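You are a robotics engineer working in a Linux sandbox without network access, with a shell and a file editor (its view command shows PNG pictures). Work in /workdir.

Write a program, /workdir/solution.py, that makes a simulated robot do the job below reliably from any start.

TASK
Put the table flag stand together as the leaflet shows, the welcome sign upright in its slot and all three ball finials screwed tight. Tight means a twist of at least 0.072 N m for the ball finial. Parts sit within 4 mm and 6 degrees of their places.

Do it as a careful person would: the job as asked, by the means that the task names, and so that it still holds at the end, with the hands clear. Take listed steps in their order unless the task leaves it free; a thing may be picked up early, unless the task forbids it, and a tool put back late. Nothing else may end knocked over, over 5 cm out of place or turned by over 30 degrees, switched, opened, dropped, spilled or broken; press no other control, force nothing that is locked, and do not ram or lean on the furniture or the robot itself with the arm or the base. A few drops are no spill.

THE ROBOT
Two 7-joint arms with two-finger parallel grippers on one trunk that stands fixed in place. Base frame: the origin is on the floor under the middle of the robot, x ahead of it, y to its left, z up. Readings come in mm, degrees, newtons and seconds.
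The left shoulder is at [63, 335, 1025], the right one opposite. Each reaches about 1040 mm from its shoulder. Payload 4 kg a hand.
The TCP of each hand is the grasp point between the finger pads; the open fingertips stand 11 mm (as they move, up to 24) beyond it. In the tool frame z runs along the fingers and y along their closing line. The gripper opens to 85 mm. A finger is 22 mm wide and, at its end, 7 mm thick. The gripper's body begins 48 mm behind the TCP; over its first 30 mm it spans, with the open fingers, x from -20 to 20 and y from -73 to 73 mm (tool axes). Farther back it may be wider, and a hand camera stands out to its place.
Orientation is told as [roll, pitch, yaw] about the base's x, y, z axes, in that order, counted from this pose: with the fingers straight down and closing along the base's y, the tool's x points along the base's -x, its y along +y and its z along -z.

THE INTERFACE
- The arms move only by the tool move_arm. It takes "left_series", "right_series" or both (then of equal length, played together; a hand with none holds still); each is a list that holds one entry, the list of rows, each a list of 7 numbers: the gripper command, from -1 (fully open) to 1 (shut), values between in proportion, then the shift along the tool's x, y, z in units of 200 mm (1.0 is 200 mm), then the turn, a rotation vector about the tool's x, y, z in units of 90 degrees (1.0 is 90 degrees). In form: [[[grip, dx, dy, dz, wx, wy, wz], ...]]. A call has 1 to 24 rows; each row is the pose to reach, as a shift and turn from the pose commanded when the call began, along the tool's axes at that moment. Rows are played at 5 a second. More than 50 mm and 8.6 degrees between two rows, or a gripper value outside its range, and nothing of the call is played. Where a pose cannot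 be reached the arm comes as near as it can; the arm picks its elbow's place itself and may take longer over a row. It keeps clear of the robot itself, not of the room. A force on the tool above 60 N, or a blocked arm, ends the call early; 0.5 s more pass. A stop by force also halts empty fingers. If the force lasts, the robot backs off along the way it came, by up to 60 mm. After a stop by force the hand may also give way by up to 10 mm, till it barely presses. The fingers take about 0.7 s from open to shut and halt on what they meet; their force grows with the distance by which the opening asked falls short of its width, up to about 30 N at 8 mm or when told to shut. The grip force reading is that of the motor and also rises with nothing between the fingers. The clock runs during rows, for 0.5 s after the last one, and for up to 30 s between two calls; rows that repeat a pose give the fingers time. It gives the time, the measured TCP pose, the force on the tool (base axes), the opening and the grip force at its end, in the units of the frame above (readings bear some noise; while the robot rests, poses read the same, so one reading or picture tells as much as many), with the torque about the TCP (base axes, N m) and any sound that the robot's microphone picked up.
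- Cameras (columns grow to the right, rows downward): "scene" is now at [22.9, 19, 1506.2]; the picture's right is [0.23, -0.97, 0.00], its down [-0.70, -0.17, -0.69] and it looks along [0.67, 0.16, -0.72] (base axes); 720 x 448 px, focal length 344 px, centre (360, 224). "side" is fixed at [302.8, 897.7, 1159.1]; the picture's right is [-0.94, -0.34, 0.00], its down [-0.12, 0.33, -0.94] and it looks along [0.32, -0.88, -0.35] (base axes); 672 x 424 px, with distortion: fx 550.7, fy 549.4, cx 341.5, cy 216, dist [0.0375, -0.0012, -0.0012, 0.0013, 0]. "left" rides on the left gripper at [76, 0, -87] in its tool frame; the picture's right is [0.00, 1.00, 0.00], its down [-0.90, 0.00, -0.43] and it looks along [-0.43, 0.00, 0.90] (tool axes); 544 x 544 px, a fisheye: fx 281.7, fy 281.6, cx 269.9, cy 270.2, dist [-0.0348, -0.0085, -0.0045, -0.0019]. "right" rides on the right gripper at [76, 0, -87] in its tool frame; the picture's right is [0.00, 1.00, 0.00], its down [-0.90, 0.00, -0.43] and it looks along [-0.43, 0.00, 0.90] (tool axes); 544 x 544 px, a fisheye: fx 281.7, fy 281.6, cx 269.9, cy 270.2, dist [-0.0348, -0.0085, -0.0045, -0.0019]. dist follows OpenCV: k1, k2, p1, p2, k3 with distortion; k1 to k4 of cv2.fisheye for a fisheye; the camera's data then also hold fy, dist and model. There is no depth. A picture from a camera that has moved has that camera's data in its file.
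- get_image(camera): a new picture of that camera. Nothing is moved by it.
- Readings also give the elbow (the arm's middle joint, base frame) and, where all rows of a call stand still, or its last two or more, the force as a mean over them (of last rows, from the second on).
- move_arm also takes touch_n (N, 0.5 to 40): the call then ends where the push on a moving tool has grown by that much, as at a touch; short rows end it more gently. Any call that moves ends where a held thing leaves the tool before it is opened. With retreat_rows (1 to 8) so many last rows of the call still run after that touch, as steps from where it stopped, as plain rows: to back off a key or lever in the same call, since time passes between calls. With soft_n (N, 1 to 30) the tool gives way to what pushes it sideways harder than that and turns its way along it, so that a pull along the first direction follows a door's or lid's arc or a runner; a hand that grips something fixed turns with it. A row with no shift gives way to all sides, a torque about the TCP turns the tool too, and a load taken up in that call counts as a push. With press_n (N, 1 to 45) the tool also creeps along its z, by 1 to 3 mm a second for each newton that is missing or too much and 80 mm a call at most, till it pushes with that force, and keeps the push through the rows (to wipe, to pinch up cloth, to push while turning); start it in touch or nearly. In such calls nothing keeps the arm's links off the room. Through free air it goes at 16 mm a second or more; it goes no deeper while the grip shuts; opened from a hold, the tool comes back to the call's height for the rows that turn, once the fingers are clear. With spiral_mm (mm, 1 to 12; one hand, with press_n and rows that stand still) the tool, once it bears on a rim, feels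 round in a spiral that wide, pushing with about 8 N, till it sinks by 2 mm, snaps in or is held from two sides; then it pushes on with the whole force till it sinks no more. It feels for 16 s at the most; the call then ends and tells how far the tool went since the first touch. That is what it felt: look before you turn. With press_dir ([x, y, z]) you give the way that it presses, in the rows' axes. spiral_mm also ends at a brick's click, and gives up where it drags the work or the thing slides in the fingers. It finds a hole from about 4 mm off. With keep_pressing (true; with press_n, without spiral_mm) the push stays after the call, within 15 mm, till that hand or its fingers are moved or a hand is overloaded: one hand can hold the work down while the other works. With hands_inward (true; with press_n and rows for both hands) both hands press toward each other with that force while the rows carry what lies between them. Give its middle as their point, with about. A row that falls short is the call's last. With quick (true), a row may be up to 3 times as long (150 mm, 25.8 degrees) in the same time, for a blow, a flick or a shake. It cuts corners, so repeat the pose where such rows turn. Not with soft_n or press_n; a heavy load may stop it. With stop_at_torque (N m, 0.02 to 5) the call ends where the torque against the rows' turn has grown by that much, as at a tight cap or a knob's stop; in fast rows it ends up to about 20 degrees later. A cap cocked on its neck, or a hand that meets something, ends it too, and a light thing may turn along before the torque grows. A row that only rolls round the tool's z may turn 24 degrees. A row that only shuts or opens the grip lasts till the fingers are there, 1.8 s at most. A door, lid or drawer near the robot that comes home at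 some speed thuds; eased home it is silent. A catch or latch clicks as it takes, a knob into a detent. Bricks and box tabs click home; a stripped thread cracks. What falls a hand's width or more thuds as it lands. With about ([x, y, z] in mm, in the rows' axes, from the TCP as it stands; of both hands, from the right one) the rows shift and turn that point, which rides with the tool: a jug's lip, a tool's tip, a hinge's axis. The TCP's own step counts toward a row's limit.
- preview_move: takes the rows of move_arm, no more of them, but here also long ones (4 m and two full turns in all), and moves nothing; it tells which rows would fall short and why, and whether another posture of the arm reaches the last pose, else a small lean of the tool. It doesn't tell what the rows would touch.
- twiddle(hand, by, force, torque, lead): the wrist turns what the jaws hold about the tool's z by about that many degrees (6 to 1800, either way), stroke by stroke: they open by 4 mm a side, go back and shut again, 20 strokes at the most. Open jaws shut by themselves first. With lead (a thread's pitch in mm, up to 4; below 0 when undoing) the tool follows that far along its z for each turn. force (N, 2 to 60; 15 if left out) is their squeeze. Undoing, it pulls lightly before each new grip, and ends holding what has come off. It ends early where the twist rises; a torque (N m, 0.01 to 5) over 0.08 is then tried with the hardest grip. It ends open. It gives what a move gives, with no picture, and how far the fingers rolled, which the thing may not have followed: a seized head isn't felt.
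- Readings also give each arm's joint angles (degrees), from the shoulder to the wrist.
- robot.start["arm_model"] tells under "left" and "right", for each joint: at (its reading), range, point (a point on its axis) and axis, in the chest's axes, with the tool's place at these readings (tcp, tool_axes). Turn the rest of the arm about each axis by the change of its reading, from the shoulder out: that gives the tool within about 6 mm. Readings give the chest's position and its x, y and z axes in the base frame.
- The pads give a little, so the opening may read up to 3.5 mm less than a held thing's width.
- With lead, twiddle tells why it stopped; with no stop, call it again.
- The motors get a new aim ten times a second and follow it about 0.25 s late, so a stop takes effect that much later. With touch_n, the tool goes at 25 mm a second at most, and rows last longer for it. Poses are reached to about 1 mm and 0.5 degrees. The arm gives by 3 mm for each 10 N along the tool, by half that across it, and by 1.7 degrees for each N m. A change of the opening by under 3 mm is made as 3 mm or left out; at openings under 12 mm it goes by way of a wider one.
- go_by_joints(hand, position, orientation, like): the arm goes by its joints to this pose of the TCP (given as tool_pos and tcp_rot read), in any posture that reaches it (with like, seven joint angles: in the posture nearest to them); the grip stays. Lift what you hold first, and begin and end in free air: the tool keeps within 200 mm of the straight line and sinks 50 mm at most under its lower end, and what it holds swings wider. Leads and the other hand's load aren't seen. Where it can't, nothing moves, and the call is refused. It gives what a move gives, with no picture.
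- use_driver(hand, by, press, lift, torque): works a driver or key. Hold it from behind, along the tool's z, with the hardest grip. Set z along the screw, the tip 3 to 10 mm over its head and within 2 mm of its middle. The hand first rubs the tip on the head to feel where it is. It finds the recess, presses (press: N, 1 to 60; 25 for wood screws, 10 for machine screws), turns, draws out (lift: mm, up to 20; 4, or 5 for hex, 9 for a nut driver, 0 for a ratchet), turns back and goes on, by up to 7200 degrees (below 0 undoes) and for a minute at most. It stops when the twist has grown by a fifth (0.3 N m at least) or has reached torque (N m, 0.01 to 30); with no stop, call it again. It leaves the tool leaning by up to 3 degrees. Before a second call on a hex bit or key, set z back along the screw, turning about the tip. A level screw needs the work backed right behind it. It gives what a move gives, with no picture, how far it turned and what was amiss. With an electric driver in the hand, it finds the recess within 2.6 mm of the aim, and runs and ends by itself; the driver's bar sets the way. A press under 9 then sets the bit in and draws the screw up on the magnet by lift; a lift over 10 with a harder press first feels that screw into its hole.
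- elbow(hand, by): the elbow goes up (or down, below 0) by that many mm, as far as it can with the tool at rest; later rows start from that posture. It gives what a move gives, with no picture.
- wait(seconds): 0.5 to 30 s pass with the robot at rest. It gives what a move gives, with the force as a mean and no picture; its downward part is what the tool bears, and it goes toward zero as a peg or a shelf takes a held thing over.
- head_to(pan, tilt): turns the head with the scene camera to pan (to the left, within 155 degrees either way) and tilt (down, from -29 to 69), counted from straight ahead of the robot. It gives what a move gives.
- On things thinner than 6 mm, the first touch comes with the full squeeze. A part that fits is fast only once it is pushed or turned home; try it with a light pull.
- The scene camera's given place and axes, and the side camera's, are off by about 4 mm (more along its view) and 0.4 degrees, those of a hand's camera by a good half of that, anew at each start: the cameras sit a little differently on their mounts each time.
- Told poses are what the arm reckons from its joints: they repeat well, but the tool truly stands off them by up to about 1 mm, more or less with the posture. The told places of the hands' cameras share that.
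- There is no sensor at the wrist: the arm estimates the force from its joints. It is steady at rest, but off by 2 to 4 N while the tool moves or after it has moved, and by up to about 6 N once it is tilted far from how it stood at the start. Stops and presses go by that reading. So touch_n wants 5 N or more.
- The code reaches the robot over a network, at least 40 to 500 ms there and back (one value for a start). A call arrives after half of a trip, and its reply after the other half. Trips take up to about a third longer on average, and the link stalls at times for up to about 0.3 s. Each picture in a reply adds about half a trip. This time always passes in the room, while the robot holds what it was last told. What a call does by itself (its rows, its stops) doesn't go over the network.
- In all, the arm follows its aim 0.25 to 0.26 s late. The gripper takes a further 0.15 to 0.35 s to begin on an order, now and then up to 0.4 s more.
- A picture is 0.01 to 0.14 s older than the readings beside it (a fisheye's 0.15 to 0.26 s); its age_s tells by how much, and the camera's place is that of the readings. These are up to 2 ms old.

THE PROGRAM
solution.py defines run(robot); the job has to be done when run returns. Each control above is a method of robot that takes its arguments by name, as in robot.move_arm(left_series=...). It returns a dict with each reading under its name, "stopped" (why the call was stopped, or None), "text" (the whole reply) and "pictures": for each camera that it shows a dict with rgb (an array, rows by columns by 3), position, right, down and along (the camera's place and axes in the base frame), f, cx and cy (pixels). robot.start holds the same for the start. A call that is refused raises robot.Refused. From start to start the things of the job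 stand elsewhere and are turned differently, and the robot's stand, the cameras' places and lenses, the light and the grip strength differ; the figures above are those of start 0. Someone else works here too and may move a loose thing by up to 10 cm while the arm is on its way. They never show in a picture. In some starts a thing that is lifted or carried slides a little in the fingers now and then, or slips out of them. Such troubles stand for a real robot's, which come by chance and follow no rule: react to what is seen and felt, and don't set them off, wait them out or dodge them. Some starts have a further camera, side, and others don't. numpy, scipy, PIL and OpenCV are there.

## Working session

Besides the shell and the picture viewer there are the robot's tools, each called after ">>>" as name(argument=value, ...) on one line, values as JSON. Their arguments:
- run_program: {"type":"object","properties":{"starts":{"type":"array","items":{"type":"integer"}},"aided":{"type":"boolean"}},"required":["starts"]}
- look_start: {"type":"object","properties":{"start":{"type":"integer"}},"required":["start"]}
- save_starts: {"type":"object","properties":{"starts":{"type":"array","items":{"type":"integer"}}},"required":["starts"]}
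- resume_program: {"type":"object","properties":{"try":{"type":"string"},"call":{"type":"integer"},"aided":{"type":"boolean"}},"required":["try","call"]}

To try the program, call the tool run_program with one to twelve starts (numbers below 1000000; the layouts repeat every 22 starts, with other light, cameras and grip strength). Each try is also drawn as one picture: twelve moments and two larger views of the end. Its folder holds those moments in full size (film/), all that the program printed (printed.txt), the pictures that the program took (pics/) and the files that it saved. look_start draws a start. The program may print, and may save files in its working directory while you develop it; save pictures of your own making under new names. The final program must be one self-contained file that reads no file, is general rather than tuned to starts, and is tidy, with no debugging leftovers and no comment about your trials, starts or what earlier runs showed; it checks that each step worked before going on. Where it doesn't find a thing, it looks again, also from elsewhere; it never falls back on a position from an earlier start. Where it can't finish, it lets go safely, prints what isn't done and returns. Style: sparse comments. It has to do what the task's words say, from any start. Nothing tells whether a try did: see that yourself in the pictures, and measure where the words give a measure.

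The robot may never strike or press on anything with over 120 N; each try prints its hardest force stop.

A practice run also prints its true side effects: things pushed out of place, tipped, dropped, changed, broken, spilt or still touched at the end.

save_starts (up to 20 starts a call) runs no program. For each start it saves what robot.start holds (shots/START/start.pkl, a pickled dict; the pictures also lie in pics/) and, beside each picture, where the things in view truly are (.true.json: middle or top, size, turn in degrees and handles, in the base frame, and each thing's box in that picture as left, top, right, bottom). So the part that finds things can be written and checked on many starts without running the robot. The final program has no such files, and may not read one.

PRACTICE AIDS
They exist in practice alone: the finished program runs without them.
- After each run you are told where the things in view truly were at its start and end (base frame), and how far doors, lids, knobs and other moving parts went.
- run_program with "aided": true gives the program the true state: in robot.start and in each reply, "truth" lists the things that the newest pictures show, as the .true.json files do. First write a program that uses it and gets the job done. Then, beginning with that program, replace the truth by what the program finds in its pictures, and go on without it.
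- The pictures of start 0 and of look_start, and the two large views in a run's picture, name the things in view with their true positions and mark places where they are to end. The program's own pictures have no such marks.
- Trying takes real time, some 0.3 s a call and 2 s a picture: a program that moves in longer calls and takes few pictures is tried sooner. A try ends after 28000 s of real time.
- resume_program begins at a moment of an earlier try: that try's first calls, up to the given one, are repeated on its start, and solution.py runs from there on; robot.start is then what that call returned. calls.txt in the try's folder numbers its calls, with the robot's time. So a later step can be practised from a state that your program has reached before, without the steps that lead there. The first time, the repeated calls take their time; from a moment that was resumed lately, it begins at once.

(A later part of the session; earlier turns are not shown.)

```bash
cd /workdir/dev; cat d_motion.py e_scene.py
```

```text
# ------------------------------------------------------------------ motion

class Trouble(Exception):
    pass


class Arm:
    def __init__(self, rig, side):
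        self.rig, self.side = rig, side
        self.out = 1 if side == "left" else -1
        self.chain = Chain(rig.now["arm_model"][side], vec(*rig.now["chest position"]))
        self.grip = grip_for(self.opening)
        self.load = self.grasps = self.way_out = None

    @property
    def T(self):
        R = Rotation.from_euler("xyz", self.rig.now[self.side + "_tcp_rot"], degrees=True)
        return pose(self.rig.now[self.side + "_tool_pos"], R.as_matrix() @ DOWN)

    @property
    def q(self):
        return vec(*self.rig.now[self.side + "_joint angles"])

    @property
    def opening(self):
        return max(0.0, self.rig.now[self.side + "_opening"])

    @property
    def other(self):
        return self.rig.arms[self.side == "left"]

    def boxes(self, T=None, q=None, opening=None):
        """The hand's and the links' boxes, as they stand or at another posture."""
        T, q = (self.T, self.q) if T is None else (T, q)
        joints = self.chain.forward(q[None])[2][0, 1::2]
        links = [placed(pose(a, frame(b - a, Z + 0.01)), box((-48, 48), (-48, 48), (-45, norm(b - a) + 45)))
                 for a, b in zip(joints, joints[1:])]
        return np.concatenate([placed(T, hand_boxes(self.opening if opening is None else opening)), *links])

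    def link_room(self, q, boxes):
        shoulder, elbow, wrist = self.chain.forward(q)[2][:, 1::2, None].transpose(1, 0, 2, 3)
        t = np.linspace(0, 1, 7)[:, None]
        P = np.concatenate([elbow + 0.6 * t * (shoulder - elbow), elbow + t * (wrist - elbow)], 1)
        return clearance(np.pad(P, ((0, 0), (0, 0), (0, 1)), constant_values=52), boxes)

    def poses(self, q):
        p, R = self.chain.forward(q)[:2]
        T = np.tile(np.eye(4), (len(q), 1, 1))
        T[:, :3, :3], T[:, :3, 3] = R, p
        return T

    def strain(self, T):
        """A cost for how far the arm must stretch to each pose; infinite out of its reach."""
        d = np.linalg.norm(backed(T, self.chain.hand)[..., :3, 3] - self.chain.shoulder, axis=-1)
        spare = self.chain.upper + self.chain.fore - 13 - d
        return np.where((d > 360) & (spare > 0), np.maximum(0, 1.5 - spare / 20), np.inf)

    def postures(self, path, boxes):
        """Postures at the path's first pose from which the rest can be followed, best first."""
        start = q = self.chain.postures(path[0])
        margin, room = np.full(len(q), 180.0), np.full(len(q), 180.0)
        for T in path:
            if not len(q):
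                break
            q, err = self.chain.refine(q, T, 5)
            margin = np.minimum(margin, self.chain.margin(q))
            room = np.minimum(room, self.link_room(q, boxes))
            good = (err < 1) & (margin > 7) & (room > 8)
            start, q, margin, room = start[good], q[good], margin[good], room[good]
        if not len(q):
            return start
        elbow = self.chain.forward(start)[2][:, 3]
        cost = (0.1 * np.abs(start - self.q).sum(1) + 3 * np.maximum(0, 30 - margin) - room
                - 0.08 * elbow[:, 2] + 0.2 * np.maximum(0, 230 - self.out * elbow[:, 1]))
        return start[np.argsort(cost)]

    def route(self, goal, boxes, rng):
        """Joint waypoints to goal: the straight way, or one bowed upward and back."""
        spheres = np.vstack([hand_beads(self.opening), beads(placed(inv(self.T), self.load.boxes) if self.load else [])])

        def room(q):
            T = self.poses(q)
            over_table = T[:, 0, 3] - AREA[0, 0] - 40 if self.load else np.full(len(q), np.inf)
            return np.minimum.reduce([clearance(carried(T, spheres), boxes), self.link_room(q, boxes), over_table])

        ends = room(np.array([self.q, goal])) - 1.5
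        for i in range(70):
            way = [self.q, goal]
            if i:
                first, last = rng.choice([0, 0, 0.15, 0.3], 2)
                q = self.q + vec(first, 0.5, 1 - last)[:, None] * (goal - self.q)
                bow = rng.uniform((-1, -0.5, 0.3), (0.4, 0.5, 1)) * min(40 + 12 * i, 260) + rng.normal(0, i, (3, 3))
                back = rng.uniform(40, 130, (3, 1)) * (rng.random((3, 1)) < vec(0.4, 0, 0.4)[:, None])
                T = shifted(backed(self.poses(q), back), np.where(back, 0.2, 1) * bow)
                q[1] += rng.normal(0, np.clip(i - 15, 0, 30), 7)
                q = np.clip(self.chain.refine(q, T, 4)[0], self.chain.low + 5, self.chain.high - 5)
                way = [self.q, *q, goal]
            q = np.vstack([np.linspace(a, b, int(np.abs(b - a).max() / 2) + 3) for a, b in zip(way, way[1:])])
            tcp = self.chain.forward(q)[0]
            need = np.minimum.reduce([np.full(len(q), 18.0)] + [
                end + 0.12 * np.linalg.norm(tcp - at, axis=1) for end, at in zip(ends, tcp[[0, -1]])])
            if (room(q[::4]) >= need[::4]).all() and (room(q) >= need).all():
                return way
        return None

    def travel(self, postures, boxes):
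        rng = np.random.default_rng(len(postures))
        for goal in postures[:4]:
            way = self.route(goal, boxes, rng)
            try:
                if way:
                    for a, b in zip(way, way[1:]):
                        self.by_joints(a, b)
                    return True
            except self.rig.robot.Refused:
                continue
        return False

    def by_joints(self, a, b):
        """Goes from posture a to b, in halves where the way is curved or is refused."""
        poses, span = self.poses(np.linspace(a, b, 9)), np.abs(b - a).max()
        tcp, T = poses[:, :3, 3], poses[-1]
        if (np.linalg.norm(tcp - np.linspace(tcp[0], tcp[-1], 9), axis=1).max() < 110
                and tcp[:, 2].min() > tcp[[0, -1], 2].min() - 25):
            angles = Rotation.from_matrix(T[:3, :3] @ DOWN).as_euler("xyz", degrees=True)
            try:
                self.rig.call("go_by_joints", hand=self.side, position=T[:3, 3].tolist(),
                              orientation=angles.tolist(), like=b.tolist())
                return
            except self.rig.robot.Refused:
                if span < 20 and not self.rig.daring:
                    raise
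                if span < 20:
                    if self.feel(T, 12) > 3:
                        raise Trouble(f"something is in the {self.side} arm's way")
                    return
        self.by_joints(a, (a + b) / 2)
        self.by_joints((a + b) / 2, b)

    def play(self, steps, **options):
        """One call through (pose, grip) steps, counted from where the tool stands; True at a touch."""
        back = inv(self.T)
        rows = [[float(v) for v in (grip, *(back @ T)[:3, 3] / 200, *rotvec((back @ T)[:3, :3]) / 90)]
                for T, grip in steps]
        self.grip = steps[-1][1]
        stopped = self.rig.call("move_arm", **{self.side + "_series": [rows]}, **options)["stopped"]
        if not (stopped or "press_n" in options) and max(gap(self.T, steps[-1][0])) > 8:
            raise Trouble(f"the {self.side} arm fell short")
        return bool(stopped)

    def follow(self, T, step=20.0, **options):
        A = self.T
        shift, turn = gap(A, T)
        n = int(max(shift / step, turn / 6)) + 1
        steps = [(blend(A, T, (i + 1) / n), self.grip) for i in range(n)]
        return any(self.play(steps[i:i + 24], **options) for i in range(0, n, 24))

    def feel(self, T, force=6.0):
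        """Moves toward T until something is in the way, and gives the millimetres left."""
        start, left = self.T, np.inf
        while self.follow(T, 4, touch_n=force):
            left, before = gap(self.T, T)[0], left
            if left < 2.5 or left > before - 1.5:
                return left
            self.follow(shifted(self.T, 2.5 * unit(start[:3, 3] - T[:3, 3])))
        return 0.0

    def spiral(self, direction):
        """Presses along direction and feels round for the hole."""
        self.follow(shifted(self.T, -2.5 * direction))
        self.play([(self.T, self.grip)] * 3, press_n=8, spiral_mm=3, press_dir=(direction @ self.T[:3, :3]).tolist())

    def open_to(self, opening):
        if abs(grip_for(opening) - self.grip) > 0.01:
            self.play([(self.T, grip_for(opening))])


def grip_for(opening):
    return float(np.clip(1 - 2 * opening / 85, -1, 1))


class Rig:
    def __init__(self, robot):
        self.robot, self.now = robot, dict(robot.start)
        self.daring = 0.0
        self.arms = [Arm(self, side) for side in HANDS]

    def call(self, name, **arguments):
        reply = getattr(self.robot, name)(**arguments)
        self.now.update(reply)
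        stopped = reply.get("stopped")
        if stopped and (not {"touch_n", "spiral_mm"} & set(arguments) or "left the tool" in stopped):
            raise Trouble(stopped)
        return reply


# ----------------------------------------------------------------- looking

LENS, SIGHT = vec(76, 0, -87), unit(vec(-0.43, 0, 0.903))
PAST_FINGERS = [rot(Y, 14) @ SIGHT, rot(Y, 34) @ SIGHT]
NARROW = 20.0
VIEWS = np.array([pose(R=tool_down(way + camera, lean, way)) for way in range(0, 360, 30)
                  for lean in (0, 15, 30, 45, 60, 74, 87) for camera in range(0, 360 if lean else 1, 90)])
TABLETOP = box((AREA[0, 0], 1500), (-1500, 700), (TABLE - 40, TABLE - 1))
SURROUNDS = np.array([box((-200, 110), (-250, 250), (0, 1560)), box((AREA[1, 0], 1500), (-1500, 700), (TABLE, 1100)),
                      box((AREA[0, 0], 1500), (-1500, AREA[0, 1] - 20), (TABLE, TABLE + 50))])
UNSEEN = np.array([box(*AREA.T, (TABLE, 925)), box((860, 1000), AREA[:, 1], (TABLE, 1020))])


def aimed(T, target, sight):
    """The poses T, shifted so that target lies at sight from the hand camera."""
    return shifted(T, target - T[..., :3, :3] @ (LENS + sight) - T[..., :3, 3])


class Scene(Rig):
    """What is known of the things on the table, and the looks that keep it true."""

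    def __init__(self, robot):
        super().__init__(robot)
        self.rng = np.random.default_rng(0)
        self.cameras, self.last_look = {}, []
        self.leaflet, self.base, self.sign = Part("leaflet", LEAFLET), Part("base", BASE), Part("welcome sign", SIGN)
        self.masts = [Part("tall mast", TALL_MAST), Part("short mast", SHORT_MAST), Part("short mast", SHORT_MAST)]
        self.flags = [Part("pink flag", PINK_FLAG), Part("red flag", RED_FLAG), Part("white flag", WHITE_FLAG)]
        self.finials = [Part("ball finial", FINIAL) for _ in range(3)]
        self.holders = [Part("sign holder", SIGN_HOLDER), Part("mast holder", MAST_HOLDER),
                        Part("flag holder", FLAG_HOLDER)]
        self.pieces = [self.sign, *self.masts, *self.flags, *self.finials]
        self.parts = [self.leaflet, self.base, *self.pieces, *self.holders]

    def scenery(self, *ignored):
        return np.concatenate([NOTHING] + [part.boxes for part in self.parts if part not in ignored])

    def obstacles(self, arm, *ignored):
        unseen = NOTHING if self.cameras and self.base.local is not None else UNSEEN
        return np.concatenate([[TABLETOP], SURROUNDS, unseen, self.scenery(arm.load, *ignored), arm.other.boxes()])

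    def ranked(self, costs, count):
        """Indices of the cheapest choices, shuffled a little once a step has failed."""
        order = np.argsort(costs + self.daring * self.rng.normal(size=len(costs)))[:count]
        return order[np.isfinite(costs[order])]

    def reach(self, arm, path):
        """Brings the arm to the path's first pose, in a posture that can follow the rest."""
        boxes = self.obstacles(arm)
        return arm.travel(arm.postures(path, boxes), boxes)

    def park(self, arm):
        rests = [pose((560, arm.out * 330, 1020) if arm.load else (430, arm.out * 450, 1050), tool_down(way, 10))
                 for way in (0, -60 * arm.out, 60 * arm.out)]
        if not any(max(gap(arm.T, T)) < 10 for T in rests) and not any(self.reach(arm, [T]) for T in rests):
            raise Trouble(f"the {arm.side} arm finds no way back")

    def snap(self, arm):
        self.call("wait", seconds=0.5)
        data = self.robot.get_image(camera=arm.side)["pictures"][arm.side]
        picture = Picture(data, arm.T, np.concatenate([arm.boxes(), arm.other.boxes()]))
        if arm in self.cameras:
            picture.develop(*self.cameras[arm])
        return picture

    def snaps(self, arm):
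        return [self.snap(arm), self.snap(arm.other)]

    def look(self, arm, points, slope, distance, others=(), ignored=(), keep_clear=NOTHING):
        """A picture of the points, from about that slope and from another side than the others."""
        target = points.mean(0)
        T = np.concatenate([aimed(VIEWS, target, k * distance * sight) for k in (1, 1.25, 1.6) for sight in PAST_FINGERS])
        eyes = T[:, :3, 3] + T[:, :3, :3] @ LENS
        way = unit(target - eyes)
        cost = (arm.strain(T) + 3 * np.linalg.norm(eyes - target, axis=1) / distance
                + ((np.degrees(np.arcsin(-way[:, 2])) - slope) / 14) ** 2
                + np.linalg.norm(T[:, :3, :3] - arm.T[:3, :3], axis=(1, 2)) / 3)
        for picture in others:
            cost += 6 * (way @ unit(target - picture.eye)) ** 2
        near = self.ranked(cost, 500)
        boxes = np.concatenate([self.obstacles(arm), keep_clear])
        near = near[clearance(carried(T[near], hand_beads(NARROW)), boxes, 20) > 15][:120]
        screens = np.concatenate([self.scenery(*ignored), arm.other.boxes()])
        brass = self.scenery(*ignored, *(part for part in self.parts if part not in self.masts + self.finials))
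        cost = cost[near] + [10 * hidden(eyes[i], points, screens).mean()
                             + 3 * hidden(eyes[i], 3 * points - 2 * eyes[i], brass).mean() for i in near]
        arm.open_to(NARROW)
        for i in near[self.ranked(cost, 25)]:
            if arm.travel(arm.postures([T[i]], boxes), boxes):
                return [self.snap(arm)]
        return []

    def close_ups(self, part, slopes=(70, 45)):
        riders = self.guests(part)
        points = np.vstack([apply(part.T, part.shape.probes[0][1])] + [rider.middle for rider in riders])
        distance = 140 + 0.5 * np.ptp(part.shape.corners, axis=0).max()
        pictures = []
        for arm in self.arms[::1 if part.middle[1] > 0 else -1]:
            if not arm.load and len(pictures) < len(slopes):
                self.park(arm.other)
                for slope in slopes[len(pictures):]:
                    pictures += self.look(arm, points, slope, distance, pictures, [part, *riders])
        if not pictures:
            raise Trouble(f"there is no view of the {part.name}")
        return pictures

    def guests(self, host):
        return [part for guest in self.pieces if guest.host is host for part in (guest, *self.guests(guest))]

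    def absent(self, part, pictures):
        return presence(part, pictures, self.scenery(part)) < 0.25

    def expect(self, parts, pictures):
        for part in parts:
            if self.absent(part, pictures):
                raise Trouble(f"the {part.name} isn't where it was")

    def lose(self, part):
        for lost in [part, *self.guests(part)]:
            lost.host = lost.local = None

    def locate(self, kind, pictures, ignored=(), slack=1.0):
        """Candidate places for loose parts of one kind, as (quality, pose), the best first."""
        shape = kind[0].shape
        ignored = [part for other in (*kind, *ignored) for part in (other, *self.guests(other))]
        colours = {shape.probes[0][0], shape.solids[0][0]}
        decoys = [B for part in self.parts if part not in ignored
                  for B, (colour, _) in zip(part.boxes, part.shape.solids) if colour in colours or part is self.leaflet]
        return search(shape, pictures, self.scenery(*ignored), np.reshape(decoys, (-1, 4, 4)), self.rng, len(kind),
                      slack, [part.T for part in kind if part.local is not None])

    def examine(self, part):
        """Finds a loose part anew from close by; False if it isn't to be seen there."""
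        for _ in range(3):
            self.last_look, before = self.close_ups(part), part.middle
            found = [(quality - norm(apply(T, part.shape.middle) - before) / 1000, T)
                     for quality, T in self.locate([part], self.last_look, slack=1.5) if quality > 0.3]
            if not found:
                return False
            part.T = max(found, key=lambda f: f[0])[1]
            self.place_holders()
            if norm(part.middle - before) < 15:
                return True
        return False

    def place_holders(self):
        def standing(part):
            return part.local is not None and not part.host and part.T[2, 2] > 0.9

        if standing(self.sign):
            self.holders[0].T = pose((*self.sign.T[:2, 3], TABLE), frame(Z, self.sign.T[:3, 0]))
        if all(map(standing, self.masts)):
            feet = np.array([mast.T[:3, 3] for mast in self.masts])
            line = np.linalg.svd(feet - feet.mean(0))[2][0]
            self.holders[1].T = pose((*feet.mean(0)[:2], TABLE), frame(Z, line))

    def overview(self):
        pictures, again = [], bool(self.cameras)
        for arm in self.arms:
            if arm.load:
                continue
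            self.park(arm.other)
            own, rows = [], (420, 200) if arm.out > 0 else (-240, -20)
            for x, y, R in [(x, y, R) for x, R, order in ((740, tool_down(0, 25), 1), (590, tool_down(0, 25), -1),
                                                          (600, tool_down(180, 12, 0), 1)) for y in rows[::order]]:
                shake = again * self.rng.uniform(-1, 1, 3)
                target = (x, y, TABLE + 10) + shake * (40, 70, 0)
                if self.reach(arm, [aimed(pose(R=rot(Z, 35 * shake[2]) @ R), target, 350 * SIGHT)]):
                    arm.open_to(85)
                    own.append(self.snap(arm))
            if own and arm not in self.cameras:
                wood = np.median(np.vstack([picture.table_tones() for picture in own]), 0)
                for picture in own:
                    picture.develop(wood, np.zeros(3))
                self.cameras[arm] = wood, lens_offset(own, 85)
                for picture in own:
                    picture.develop(*self.cameras[arm])
            pictures += own
        return pictures

    def survey(self):
        """Looks the table over and finds everything that lies loose on it."""
        pictures, doubtful = self.overview(), []
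        loose = [part for part in (self.leaflet, self.base, *self.pieces, self.holders[2]) if not part.host]
        while loose:
            kind = [part for part in loose if part.shape is loose[0].shape]
            found = self.locate(kind, pictures, loose)
            spare = [T for _, T in found[len(kind):]][:2]
            for part, (quality, T) in zip(kind, found + [(0, None)] * len(kind)):
                loose.remove(part)
                if quality < 0.4 and part in self.pieces:
                    doubtful.append((part, [lead for lead in (T, *spare) if lead is not None]))
                if T is not None or part in self.pieces:
                    part.local = T
            self.place_holders()
        for part, leads in doubtful:
            for part.local in leads:
                if self.examine(part):
                    break
            else:
                part.local = None

    def find(self, part):
        """Looks closely at a loose part, and after anything near it that seems to have moved."""
        for attempt in range(3):
            if part.local is not None and self.examine(part):
                pictures = self.last_look
                moved = [other for other in (self.base, *self.pieces) if other is not part and not other.host
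                         and other.local is not None and self.absent(other, pictures)]
                if attempt or all(map(self.examine, moved)):
                    return pictures
            self.survey()
        raise Trouble(f"the {part.name} isn't to be found")

    def chain(self, part):
        """The base, and all that stands on it at the part's place."""
        if part is self.base:
            return [part]
        return [self.base, part, *self.guests(part)] if part.host is self.base else self.chain(part.host)

    def prior(self, part):
        """Sets a part of the stand back in its seat, but for its play there, and gives that play."""
        R, p = part.local[:3, :3], part.local[:3, 3]
        if part is self.base:
            part.local, sigma = pose((*p[:2], TABLE), frame(Z, R[:, 0])), vec(2.5, 2.5, 1.2, 0.25, 0.25, 1.2)
        elif part is self.sign:
            part.local, sigma = pose(SLOT - 8 * Z, frame(Z, X * R[0, 0])), vec(1.5, 0.3, 0.3, 2, 0.3, 0.3)
        elif part in self.masts:
            hole = min(HOLES, key=lambda hole: norm(hole - p))
            R = frame(R[:, 2] * (1, 1, max(1, angle(R[:, 2], Z) / 3)), R[:, 0])
            part.local, sigma = pose(hole - 21 * R[:, 2], R), vec(0.5, 0.5, 0.5, 1.2, 1.2, 0)
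        elif part in self.flags:
            part.local = pose((top_of(part.host) - SLEEVE) * Z, frame(Z * R[2, 2], R[:, 0]))
            sigma = vec(0.4, 0.4, 0.3, 0.7, 0.7, 8)
        else:
            top = top_of(part.host) - ENGAGED
            part.local, sigma = pose(np.clip(p[2], top - THREAD, top) * Z), vec(0.2, 0.2, 1.5, 0.5, 0.5, 0)
        return part.T, sigma

    def inspect(self, part, pictures):
        """Fits the stand at the part's place to the pictures."""
        parts = self.chain(part)
        priors, doubts = [self.prior(part) for part in parts], ()
        for flag in set(parts) & set(self.flags):
            other = swivelled(flag, pictures)
            if gap(other, flag.T)[1] > 6:
                doubts = flag, other
        track(parts, priors, pictures, self.scenery(*parts), *doubts)

    def review(self):
        """Looks the stand over; what no longer sits on it counts as lost."""
        pictures = self.find(self.base)
        for part in self.guests(self.base):
            if part.host is self.base:
                self.inspect(part, pictures)
            if part.host and self.absent(part, pictures):
                nearer = self.close_ups(part, (45, 25))
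                self.inspect(part, nearer)
                if self.absent(part, nearer):
                    self.lose(part)
```

```bash
cd /workdir/dev; cat f_handling.py
```

```text
# ------------------------------------------------------ picking and placing

AWAY, LIFT, HOVER = 45.0, 45.0, 8.0
Plan = namedtuple("Plan", "cost arm grasps T hold seat")


class Goal:
    """The poses (seats) that a part may take on a host, and how deep it goes in at entry."""

    def __init__(self, host, seats, costs=0.0, depth=0.0, entry=()):
        self.host, self.seats, self.depth, self.entry = host, np.array(seats), depth, entry
        self.costs = np.zeros(len(seats)) + costs

    @property
    def T(self):
        return self.host.T if self.host else np.eye(4)

    @property
    def up(self):
        return self.T[:3, 2]

    def tool(self, part, seat, height=0.0):
        """The tool's pose that holds the part this high over the seat."""
        return shifted(self.T @ seat, height * self.up) @ inv(part.local)

    def offset(self, part):
        """From the nearest seat: how far the part's leading end is aside and above, and its tilt."""
        local = inv(self.T) @ part.T
        seat = self.seats[np.linalg.norm(self.seats[:, :3, :3] - local[:3, :3], axis=(1, 2)).argmin()]
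        end = apply(inv(seat), np.mean(self.entry, 0) - self.depth * Z)
        off = apply(local, end) - apply(seat, end)
        return norm(off[:2]), off[2], angle(local[:3, 2], seat[:3, 2])


def crowding(stations, opening, boxes):
    """A cost for how tightly the hand fits through each row of poses; infinite where it doesn't."""
    def room(spheres, obstacles, enough):
        spheres = carried(stations.reshape(-1, 4, 4), spheres)
        return clearance(spheres, obstacles, enough).reshape(stations.shape[:2]).min(1)

    fingers, palm = room(finger_beads(opening), boxes, 5), room(palm_beads(opening), [TABLETOP, *boxes], 16)
    fits = (fingers > 0.6) & (palm > 4) & (room(finger_beads(opening), [TABLETOP], 1) > 0.3)
    return np.where(fits, (5 - fingers) / 2 + (16 - palm) / 6, np.inf)


def with_retreat(T):
    return np.stack([backed(T, d) for d in np.linspace(0, AWAY, 4)], -3)


def pinched(opening, width):
    return max(width - 4, 0.45) < opening < width + 3.5


def lifted(T):
    return shifted(T, LIFT * Z)


class Handler(Scene):
    def pinches(self, arm, part, grasps, ignored):
        """Tool poses that can take the part where it is, raised off what it rests on, with their holds and costs."""
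        boxes = np.concatenate([SURROUNDS, self.scenery(part, *ignored)])
        contact = backed(part.T @ grasps.T, grasps.depth[:, None] - fingertip(grasps.width))[:, :3, 3]
        slew = rot(Z, grasps.slew)
        lies = shifted(np.tile(pose(R=slew) @ part.T, (len(contact), 1, 1)), contact - contact @ slew.T)
        T = lies @ grasps.T
        keep = np.isfinite(arm.strain(shifted(T, 3 * Z))) & (T[:, 2, 2] < 0.05)
        T, lies, cost, depth = T[keep], lies[keep], grasps.cost[keep] + abs(grasps.slew) / 6, grasps.depth[keep]
        up = unit(Z - T[:, 2, 1:2] * T[:, :3, 1])
        bite = -depth * (up * T[:, :3, 2]).sum(1) + 11 * np.abs((up * T[:, :3, 0]).sum(1))
        fingers = np.vstack([finger_beads(grasps.opening), finger_beads(grasps.width)[-16:]])
        near = [TABLETOP, *(B for B in boxes if clearance(dots(part.middle[None, None]), [B], 100)[0] < 100)]
        tight = np.arange(len(T))
        while len(tight):
            tight = tight[(clearance(carried(T[tight], fingers), near, 1) < 0.8) & (bite[tight] >= grasps.bite)]
            T[tight] = shifted(T[tight], 0.5 * up[tight])
            bite[tight] -= 0.5
        keep = bite >= grasps.bite
        if grasps.slew:
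            body = beads(part.shape.boxes)
            keep &= clearance(carried(lies, body), near, 2) > clearance(carried(part.T[None], body), near, 2) - 1.5
            keep &= clearance(carried(np.linalg.inv(T) @ part.T, body), hand_boxes(grasps.opening), 2) > 1.5
        T, lies, cost = T[keep], lies[keep], cost[keep] + 4 * grasps.bite / bite[keep]
        stations = np.concatenate([with_retreat(T), shifted(T, LIFT / 2 * Z)[:, None], lifted(T)[:, None]], 1)
        cost += arm.strain(stations).max(1) + crowding(stations, grasps.opening, boxes)
        order = self.ranked(cost, 200)
        return T[order], np.linalg.inv(lies[order]) @ T[order], cost[order]

    def placings(self, arm, part, holds, costs, opening, goal, ignored=(), stay=0.0):
        """The best (cost, hold, seat) for the part, held with the tool at one of holds in its frame."""
        seats = goal.T @ goal.seats
        own = clearance(carried(seats, beads(part.shape.boxes)), self.scenery(part, goal.host, *ignored), 4)
        hold, seat = grid(np.arange(len(holds)), np.flatnonzero(own > 0)).T
        T = seats[seat] @ holds[hold]
        rises = [shifted(T, k * (goal.depth + 2 * HOVER) * goal.up)[:, None] for k in (0.3, 0.6, 1)]
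        stations = np.concatenate([with_retreat(T), *rises], 1)
        outward = (unit(T[:, :3, 3] - arm.chain.shoulder) * T[:, :3, 2])[:, :2].sum(1)
        cost = (costs[hold] + goal.costs[seat] + (4 - own[seat]) / 2 + arm.strain(stations).max(1) - outward
                + stay * np.linalg.norm(T[:, :3, :3] - arm.T[:3, :3], axis=(1, 2)))
        order = self.ranked(cost, 400)
        boxes = np.concatenate([SURROUNDS, self.scenery(part, *ignored)])
        cost = cost[order] + crowding(stations[order], opening, boxes)
        return [(cost[i], hold[order[i]], seat[order[i]]) for i in self.ranked(cost, 25)]

    def can_follow(self, arm, path):
        return len(arm.postures(path, np.concatenate([[TABLETOP], SURROUNDS, self.scenery(arm.load)]))) > 0

    def plan(self, part, goal, ignored=()):
        """The best way to take the part to the goal, or None; straight grasps come before slewed ones."""
        for slew in sorted({abs(grasps.slew) for grasps in part.shape.grasps}):
            plans = []
            for arm, grasps in itertools.product(self.arms, part.shape.grasps):
                if abs(grasps.slew) == slew:
                    T, holds, costs = self.pinches(arm, part, grasps, ignored)
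                    plans += [Plan(cost, arm, grasps, T[i], holds[i], seat) for cost, i, seat
                              in self.placings(arm, part, holds, costs, grasps.opening, goal, ignored)]
            for i in self.ranked(np.array([plan.cost for plan in plans]), 60):
                _, arm, _, T, hold, seat = plans[i]
                if (self.can_follow(arm, [backed(T, AWAY), T, lifted(T)])
                        and self.can_follow(arm, self.way_in(goal.T @ goal.seats[seat] @ hold, goal))):
                    return plans[i]
        return None

    @staticmethod
    def way_in(T, goal):
        return [shifted(T, (goal.depth + HOVER) * goal.up), T, backed(T, AWAY)]

    def approach(self, arm, path, opening):
        """Goes to the start of a straight way toward a grasp."""
        arm.open_to(opening)
        if not self.reach(arm, [backed(path[0], AWAY), *path]):
            raise Trouble(f"the {arm.side} arm finds no way there")

    def close_in(self, arm, T, width, shut=0.0):
        arm.follow(backed(T, AWAY))
        arm.way_out = arm.opening
        if arm.feel(T) > 3:
            raise Trouble("something is in the fingers' way")
        arm.open_to(shut)
        if not pinched(arm.opening, width):
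            raise Trouble(f"the fingers closed to {arm.opening:.0f} mm")

    def let_go(self, arm):
        """Opens the hand as wide as it came in and draws it back."""
        if arm.way_out is not None:
            arm.open_to(arm.way_out)
            arm.way_out = arm.load = None
            arm.feel(backed(arm.T, AWAY), 12)

    def pick(self, part, plan):
        _, arm, grasps, T, hold, _ = plan
        self.park(arm.other)
        self.approach(arm, [T, lifted(T)], grasps.opening)
        before, contact = part.T, backed(T, -15)[:3, 3]
        pictures, scenery, prior = [self.snap(arm)], self.scenery(part), (pose(contact), vec(2, 2, 0.3, 0.5, 0.5, 3))
        self.expect([part], pictures)
        track([part], [prior], pictures, scenery, part, realigned(part, prior, pictures, scenery, self.rng))
        change = part.T @ inv(before)
        shift = (apply(change, contact) - contact) * (1, 1, 0)
        if norm(shift) > 7:
            raise Trouble(f"the {part.name} has moved")
        T = shifted(turned(T, rot(Z, rotvec(change[:3, :3])[2]), contact), shift)
        self.close_in(arm, T, grasps.width, grasps.shut)
        part.T = T @ inv(hold)
        part.hand_to(arm)
        arm.load, arm.grasps = part, grasps
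        arm.follow(lifted(arm.T), 8)
        pictures = [self.snap(arm)]
        self.fit_load(arm, pictures)
        if self.absent(part, pictures):
            raise Trouble(f"the {part.name} isn't seen in the hand")

    def fit_load(self, arm, pictures, host=None, raised=0.0):
        """Finds how the part sits in the hand, and with it where its host is, which may have been raised."""
        part, parts = arm.load, self.chain(host) if host else []
        if not pinched(arm.opening, arm.grasps.width):
            raise Trouble(f"the {part.name} has left the tool")
        rolls = 8 if part in self.finials else 3
        priors = [*map(self.prior, parts), (backed(arm.T, -15), vec(2, 0.6, 2, rolls, 8, rolls))]
        doubts = (host, shifted(host.T, raised * Z)) if raised else (
            part, realigned(part, priors[-1], pictures, self.scenery(part), self.rng))
        return track([*parts, part], priors, pictures, self.scenery(*parts, part), *doubts)

    def carry(self, arm, goal, stay=0.0):
        """Brings the held part over one of the goal's seats; gives it, and whether the arm went far."""
        holds = inv(arm.load.local)[None]
        for _, _, seat in self.placings(arm, arm.load, holds, np.zeros(1), arm.way_out, goal, stay=stay):
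            path = self.way_in(goal.T @ goal.seats[seat] @ holds[0], goal)
            if max(gap(arm.T, path[0])) < 20:
                arm.follow(path[0], 5)
                return goal.seats[seat], False
            self.park(arm.other)
            if self.reach(arm, path):
                return goal.seats[seat], True
        raise Trouble(f"the {arm.load.name} can't be placed as it is held")

    def spot(self, arm, goal, seat):
        """Pictures of the held part over its seat, for which the other hand goes where it sees most."""
        pictures, part = [self.snap(arm)], arm.load
        points = np.vstack([apply(goal.T, goal.entry) + rise * goal.up for rise in (1.5, 5)])
        blind = hidden(pictures[0].eye, points, np.concatenate([self.scenery(), arm.boxes()])).mean() >= 0.5
        path = self.way_in(goal.tool(part, seat), goal)
        swept = np.concatenate([placed(T, hand_boxes(arm.way_out)) for T in path])
        slope, ignored = (15, [part, goal.host]) if goal.host in self.masts else (35, [part])
        for _ in range(1 + blind):
            pictures += self.look(arm.other, np.vstack([points, points + 12 * goal.up]), slope, 150,
                                  pictures[int(blind):], ignored, swept)
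        return pictures

    def insert(self, arm, goal):
        part = arm.load
        for attempt in range(8):
            seat, far = self.carry(arm, goal, 4.0 * bool(attempt))
            pictures = self.spot(arm, goal, seat) if far or attempt % 3 == 0 else self.snaps(arm)
            seen, matched = self.fit_load(arm, pictures, goal.host)
            self.expect([part, goal.host], pictures)
            if goal.host is self.base and matched[0].sum() < 0.3 * seen[0].sum():
                raise Trouble("the base isn't where it was")
            if max(gap(arm.T, goal.tool(part, seat, goal.depth + HOVER))) > 2.5 + attempt / 3:
                continue
            hover, home = arm.T, False
            try:
                home = self.press_home(arm, goal, seat)
            finally:
                if not home:
                    arm.feel(shifted(arm.T, (hover - arm.T)[2, 3] * goal.up), 10)
            if home:
                part.host, part.local = goal.host, seat
                self.let_go(arm)
                return self.confirm(part, goal, self.snaps(arm))
        raise Trouble(f"the {part.name} doesn't go in")

    def press_home(self, arm, goal, seat):
        """Lowers the held part into its seat; True if it is seen to be in."""
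        part = arm.load

        def height(raised=0.0):
            self.fit_load(arm, self.snaps(arm), goal.host, raised)
            aside, above, tilt = goal.offset(part)
            return above if aside < 5 and tilt < 15 else np.inf

        arm.follow(goal.tool(part, seat, goal.depth + 4), 3)
        if arm.feel(goal.tool(part, seat, -2)) > 6.5:
            arm.spiral(-goal.up)
        above, pressed = height(), arm.T
        if part in self.finials and above > 0.8:
            # A finial that has caught the stud takes the mast along in a light pull.
            arm.follow(shifted(pressed, 3.5 * goal.up), 2)
            caught = height(3) < 2.6
            if caught:
                arm.feel(pressed)
            return caught
        if 2 < above < goal.depth / 2:
            arm.feel(goal.tool(part, seat, -2), 8)
        return above < goal.depth / 2

    def confirm(self, part, goal, pictures):
        """Checks in the pictures that a placed part sits in its seat."""
        parts = self.chain(part)
        priors = [self.prior(other) for other in parts]
        priors[-1] = part.T, np.maximum(priors[-1][1], (1.5, 1.5, 2, 2, 2, 0))
        track(parts, priors, pictures, self.scenery(*parts))
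        aside, above, tilt = goal.offset(part)
        if self.absent(part, pictures) or aside > 4 or above > 4 or tilt > 8:
            raise Trouble(f"the {part.name} isn't seen in its place")

    def free_spots(self, part):
        """Places on the open table for the part, as it lies now but turned any way."""
        spots = dots(grid(np.arange(550, 700, 20), np.arange(-300, 460, 20), (TABLE + 10,)))[:, None]
        room = clearance(spots, self.scenery(part), 110)
        cost = -room / 15 + np.linalg.norm(spots[:, 0, :3] - part.middle, axis=1) / 200
        seats, costs = [], []
        for i in self.ranked(cost, 8):
            for yaw in range(0, 360, 30):
                R = rot(Z, yaw) @ part.T[:3, :3]
                foot = vec(*(R @ part.shape.middle)[:2], (part.shape.corners @ R[2]).min() - 1.5)
                seats.append(pose(vec(*spots[i, 0, :2], TABLE) - foot, R))
                costs.append(cost[i])
        return np.array(seats), np.array(costs)

    def put_down(self, arm, goal):
        part = arm.load
        arm.feel(goal.tool(part, self.carry(arm, goal)[0]))
        part.hand_to(None)
        self.let_go(arm)

    def set_aside(self, part, goal=None):
        """Moves a loose part to open table; with a goal, to where it can be taken there from."""
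        seats, costs = self.free_spots(part)
        here = part.T
        for _ in range(12):
            plan = self.plan(part, Goal(None, seats, costs, 15))
            if not plan:
                break
            part.T = seats[plan.seat]
            useful = not goal or self.plan(part, goal)
            part.T = here
            if useful:
                self.pick(part, plan)
                self.put_down(plan.arm, Goal(None, seats[plan.seat, None], depth=15))
                return True
            costs[plan.seat % 12::12] += 3
        return False

    def fetch(self, part, goal):
        """Picks the part up so that it can go to the goal, after clearing the way if need be."""
        for _ in range(4):
            self.find(part)
            plan = self.plan(part, goal)
            if plan:
                return self.pick(part, plan)
            ends = part.middle, apply(goal.T, goal.seats[0, :3, 3])
            near = [other for other in self.flags + self.finials if other is not part and not other.host
                    and other.local is not None and min(norm(other.middle - end) for end in ends) < 130]
            hindrances = (other for other in near if self.plan(part, goal, [other]))
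            if not (any(self.find(other) and self.set_aside(other) for other in hindrances)
                    or part in self.flags + self.finials and self.set_aside(part, goal)):
                break
        raise Trouble(f"there is no grasp for the {part.name}")
```

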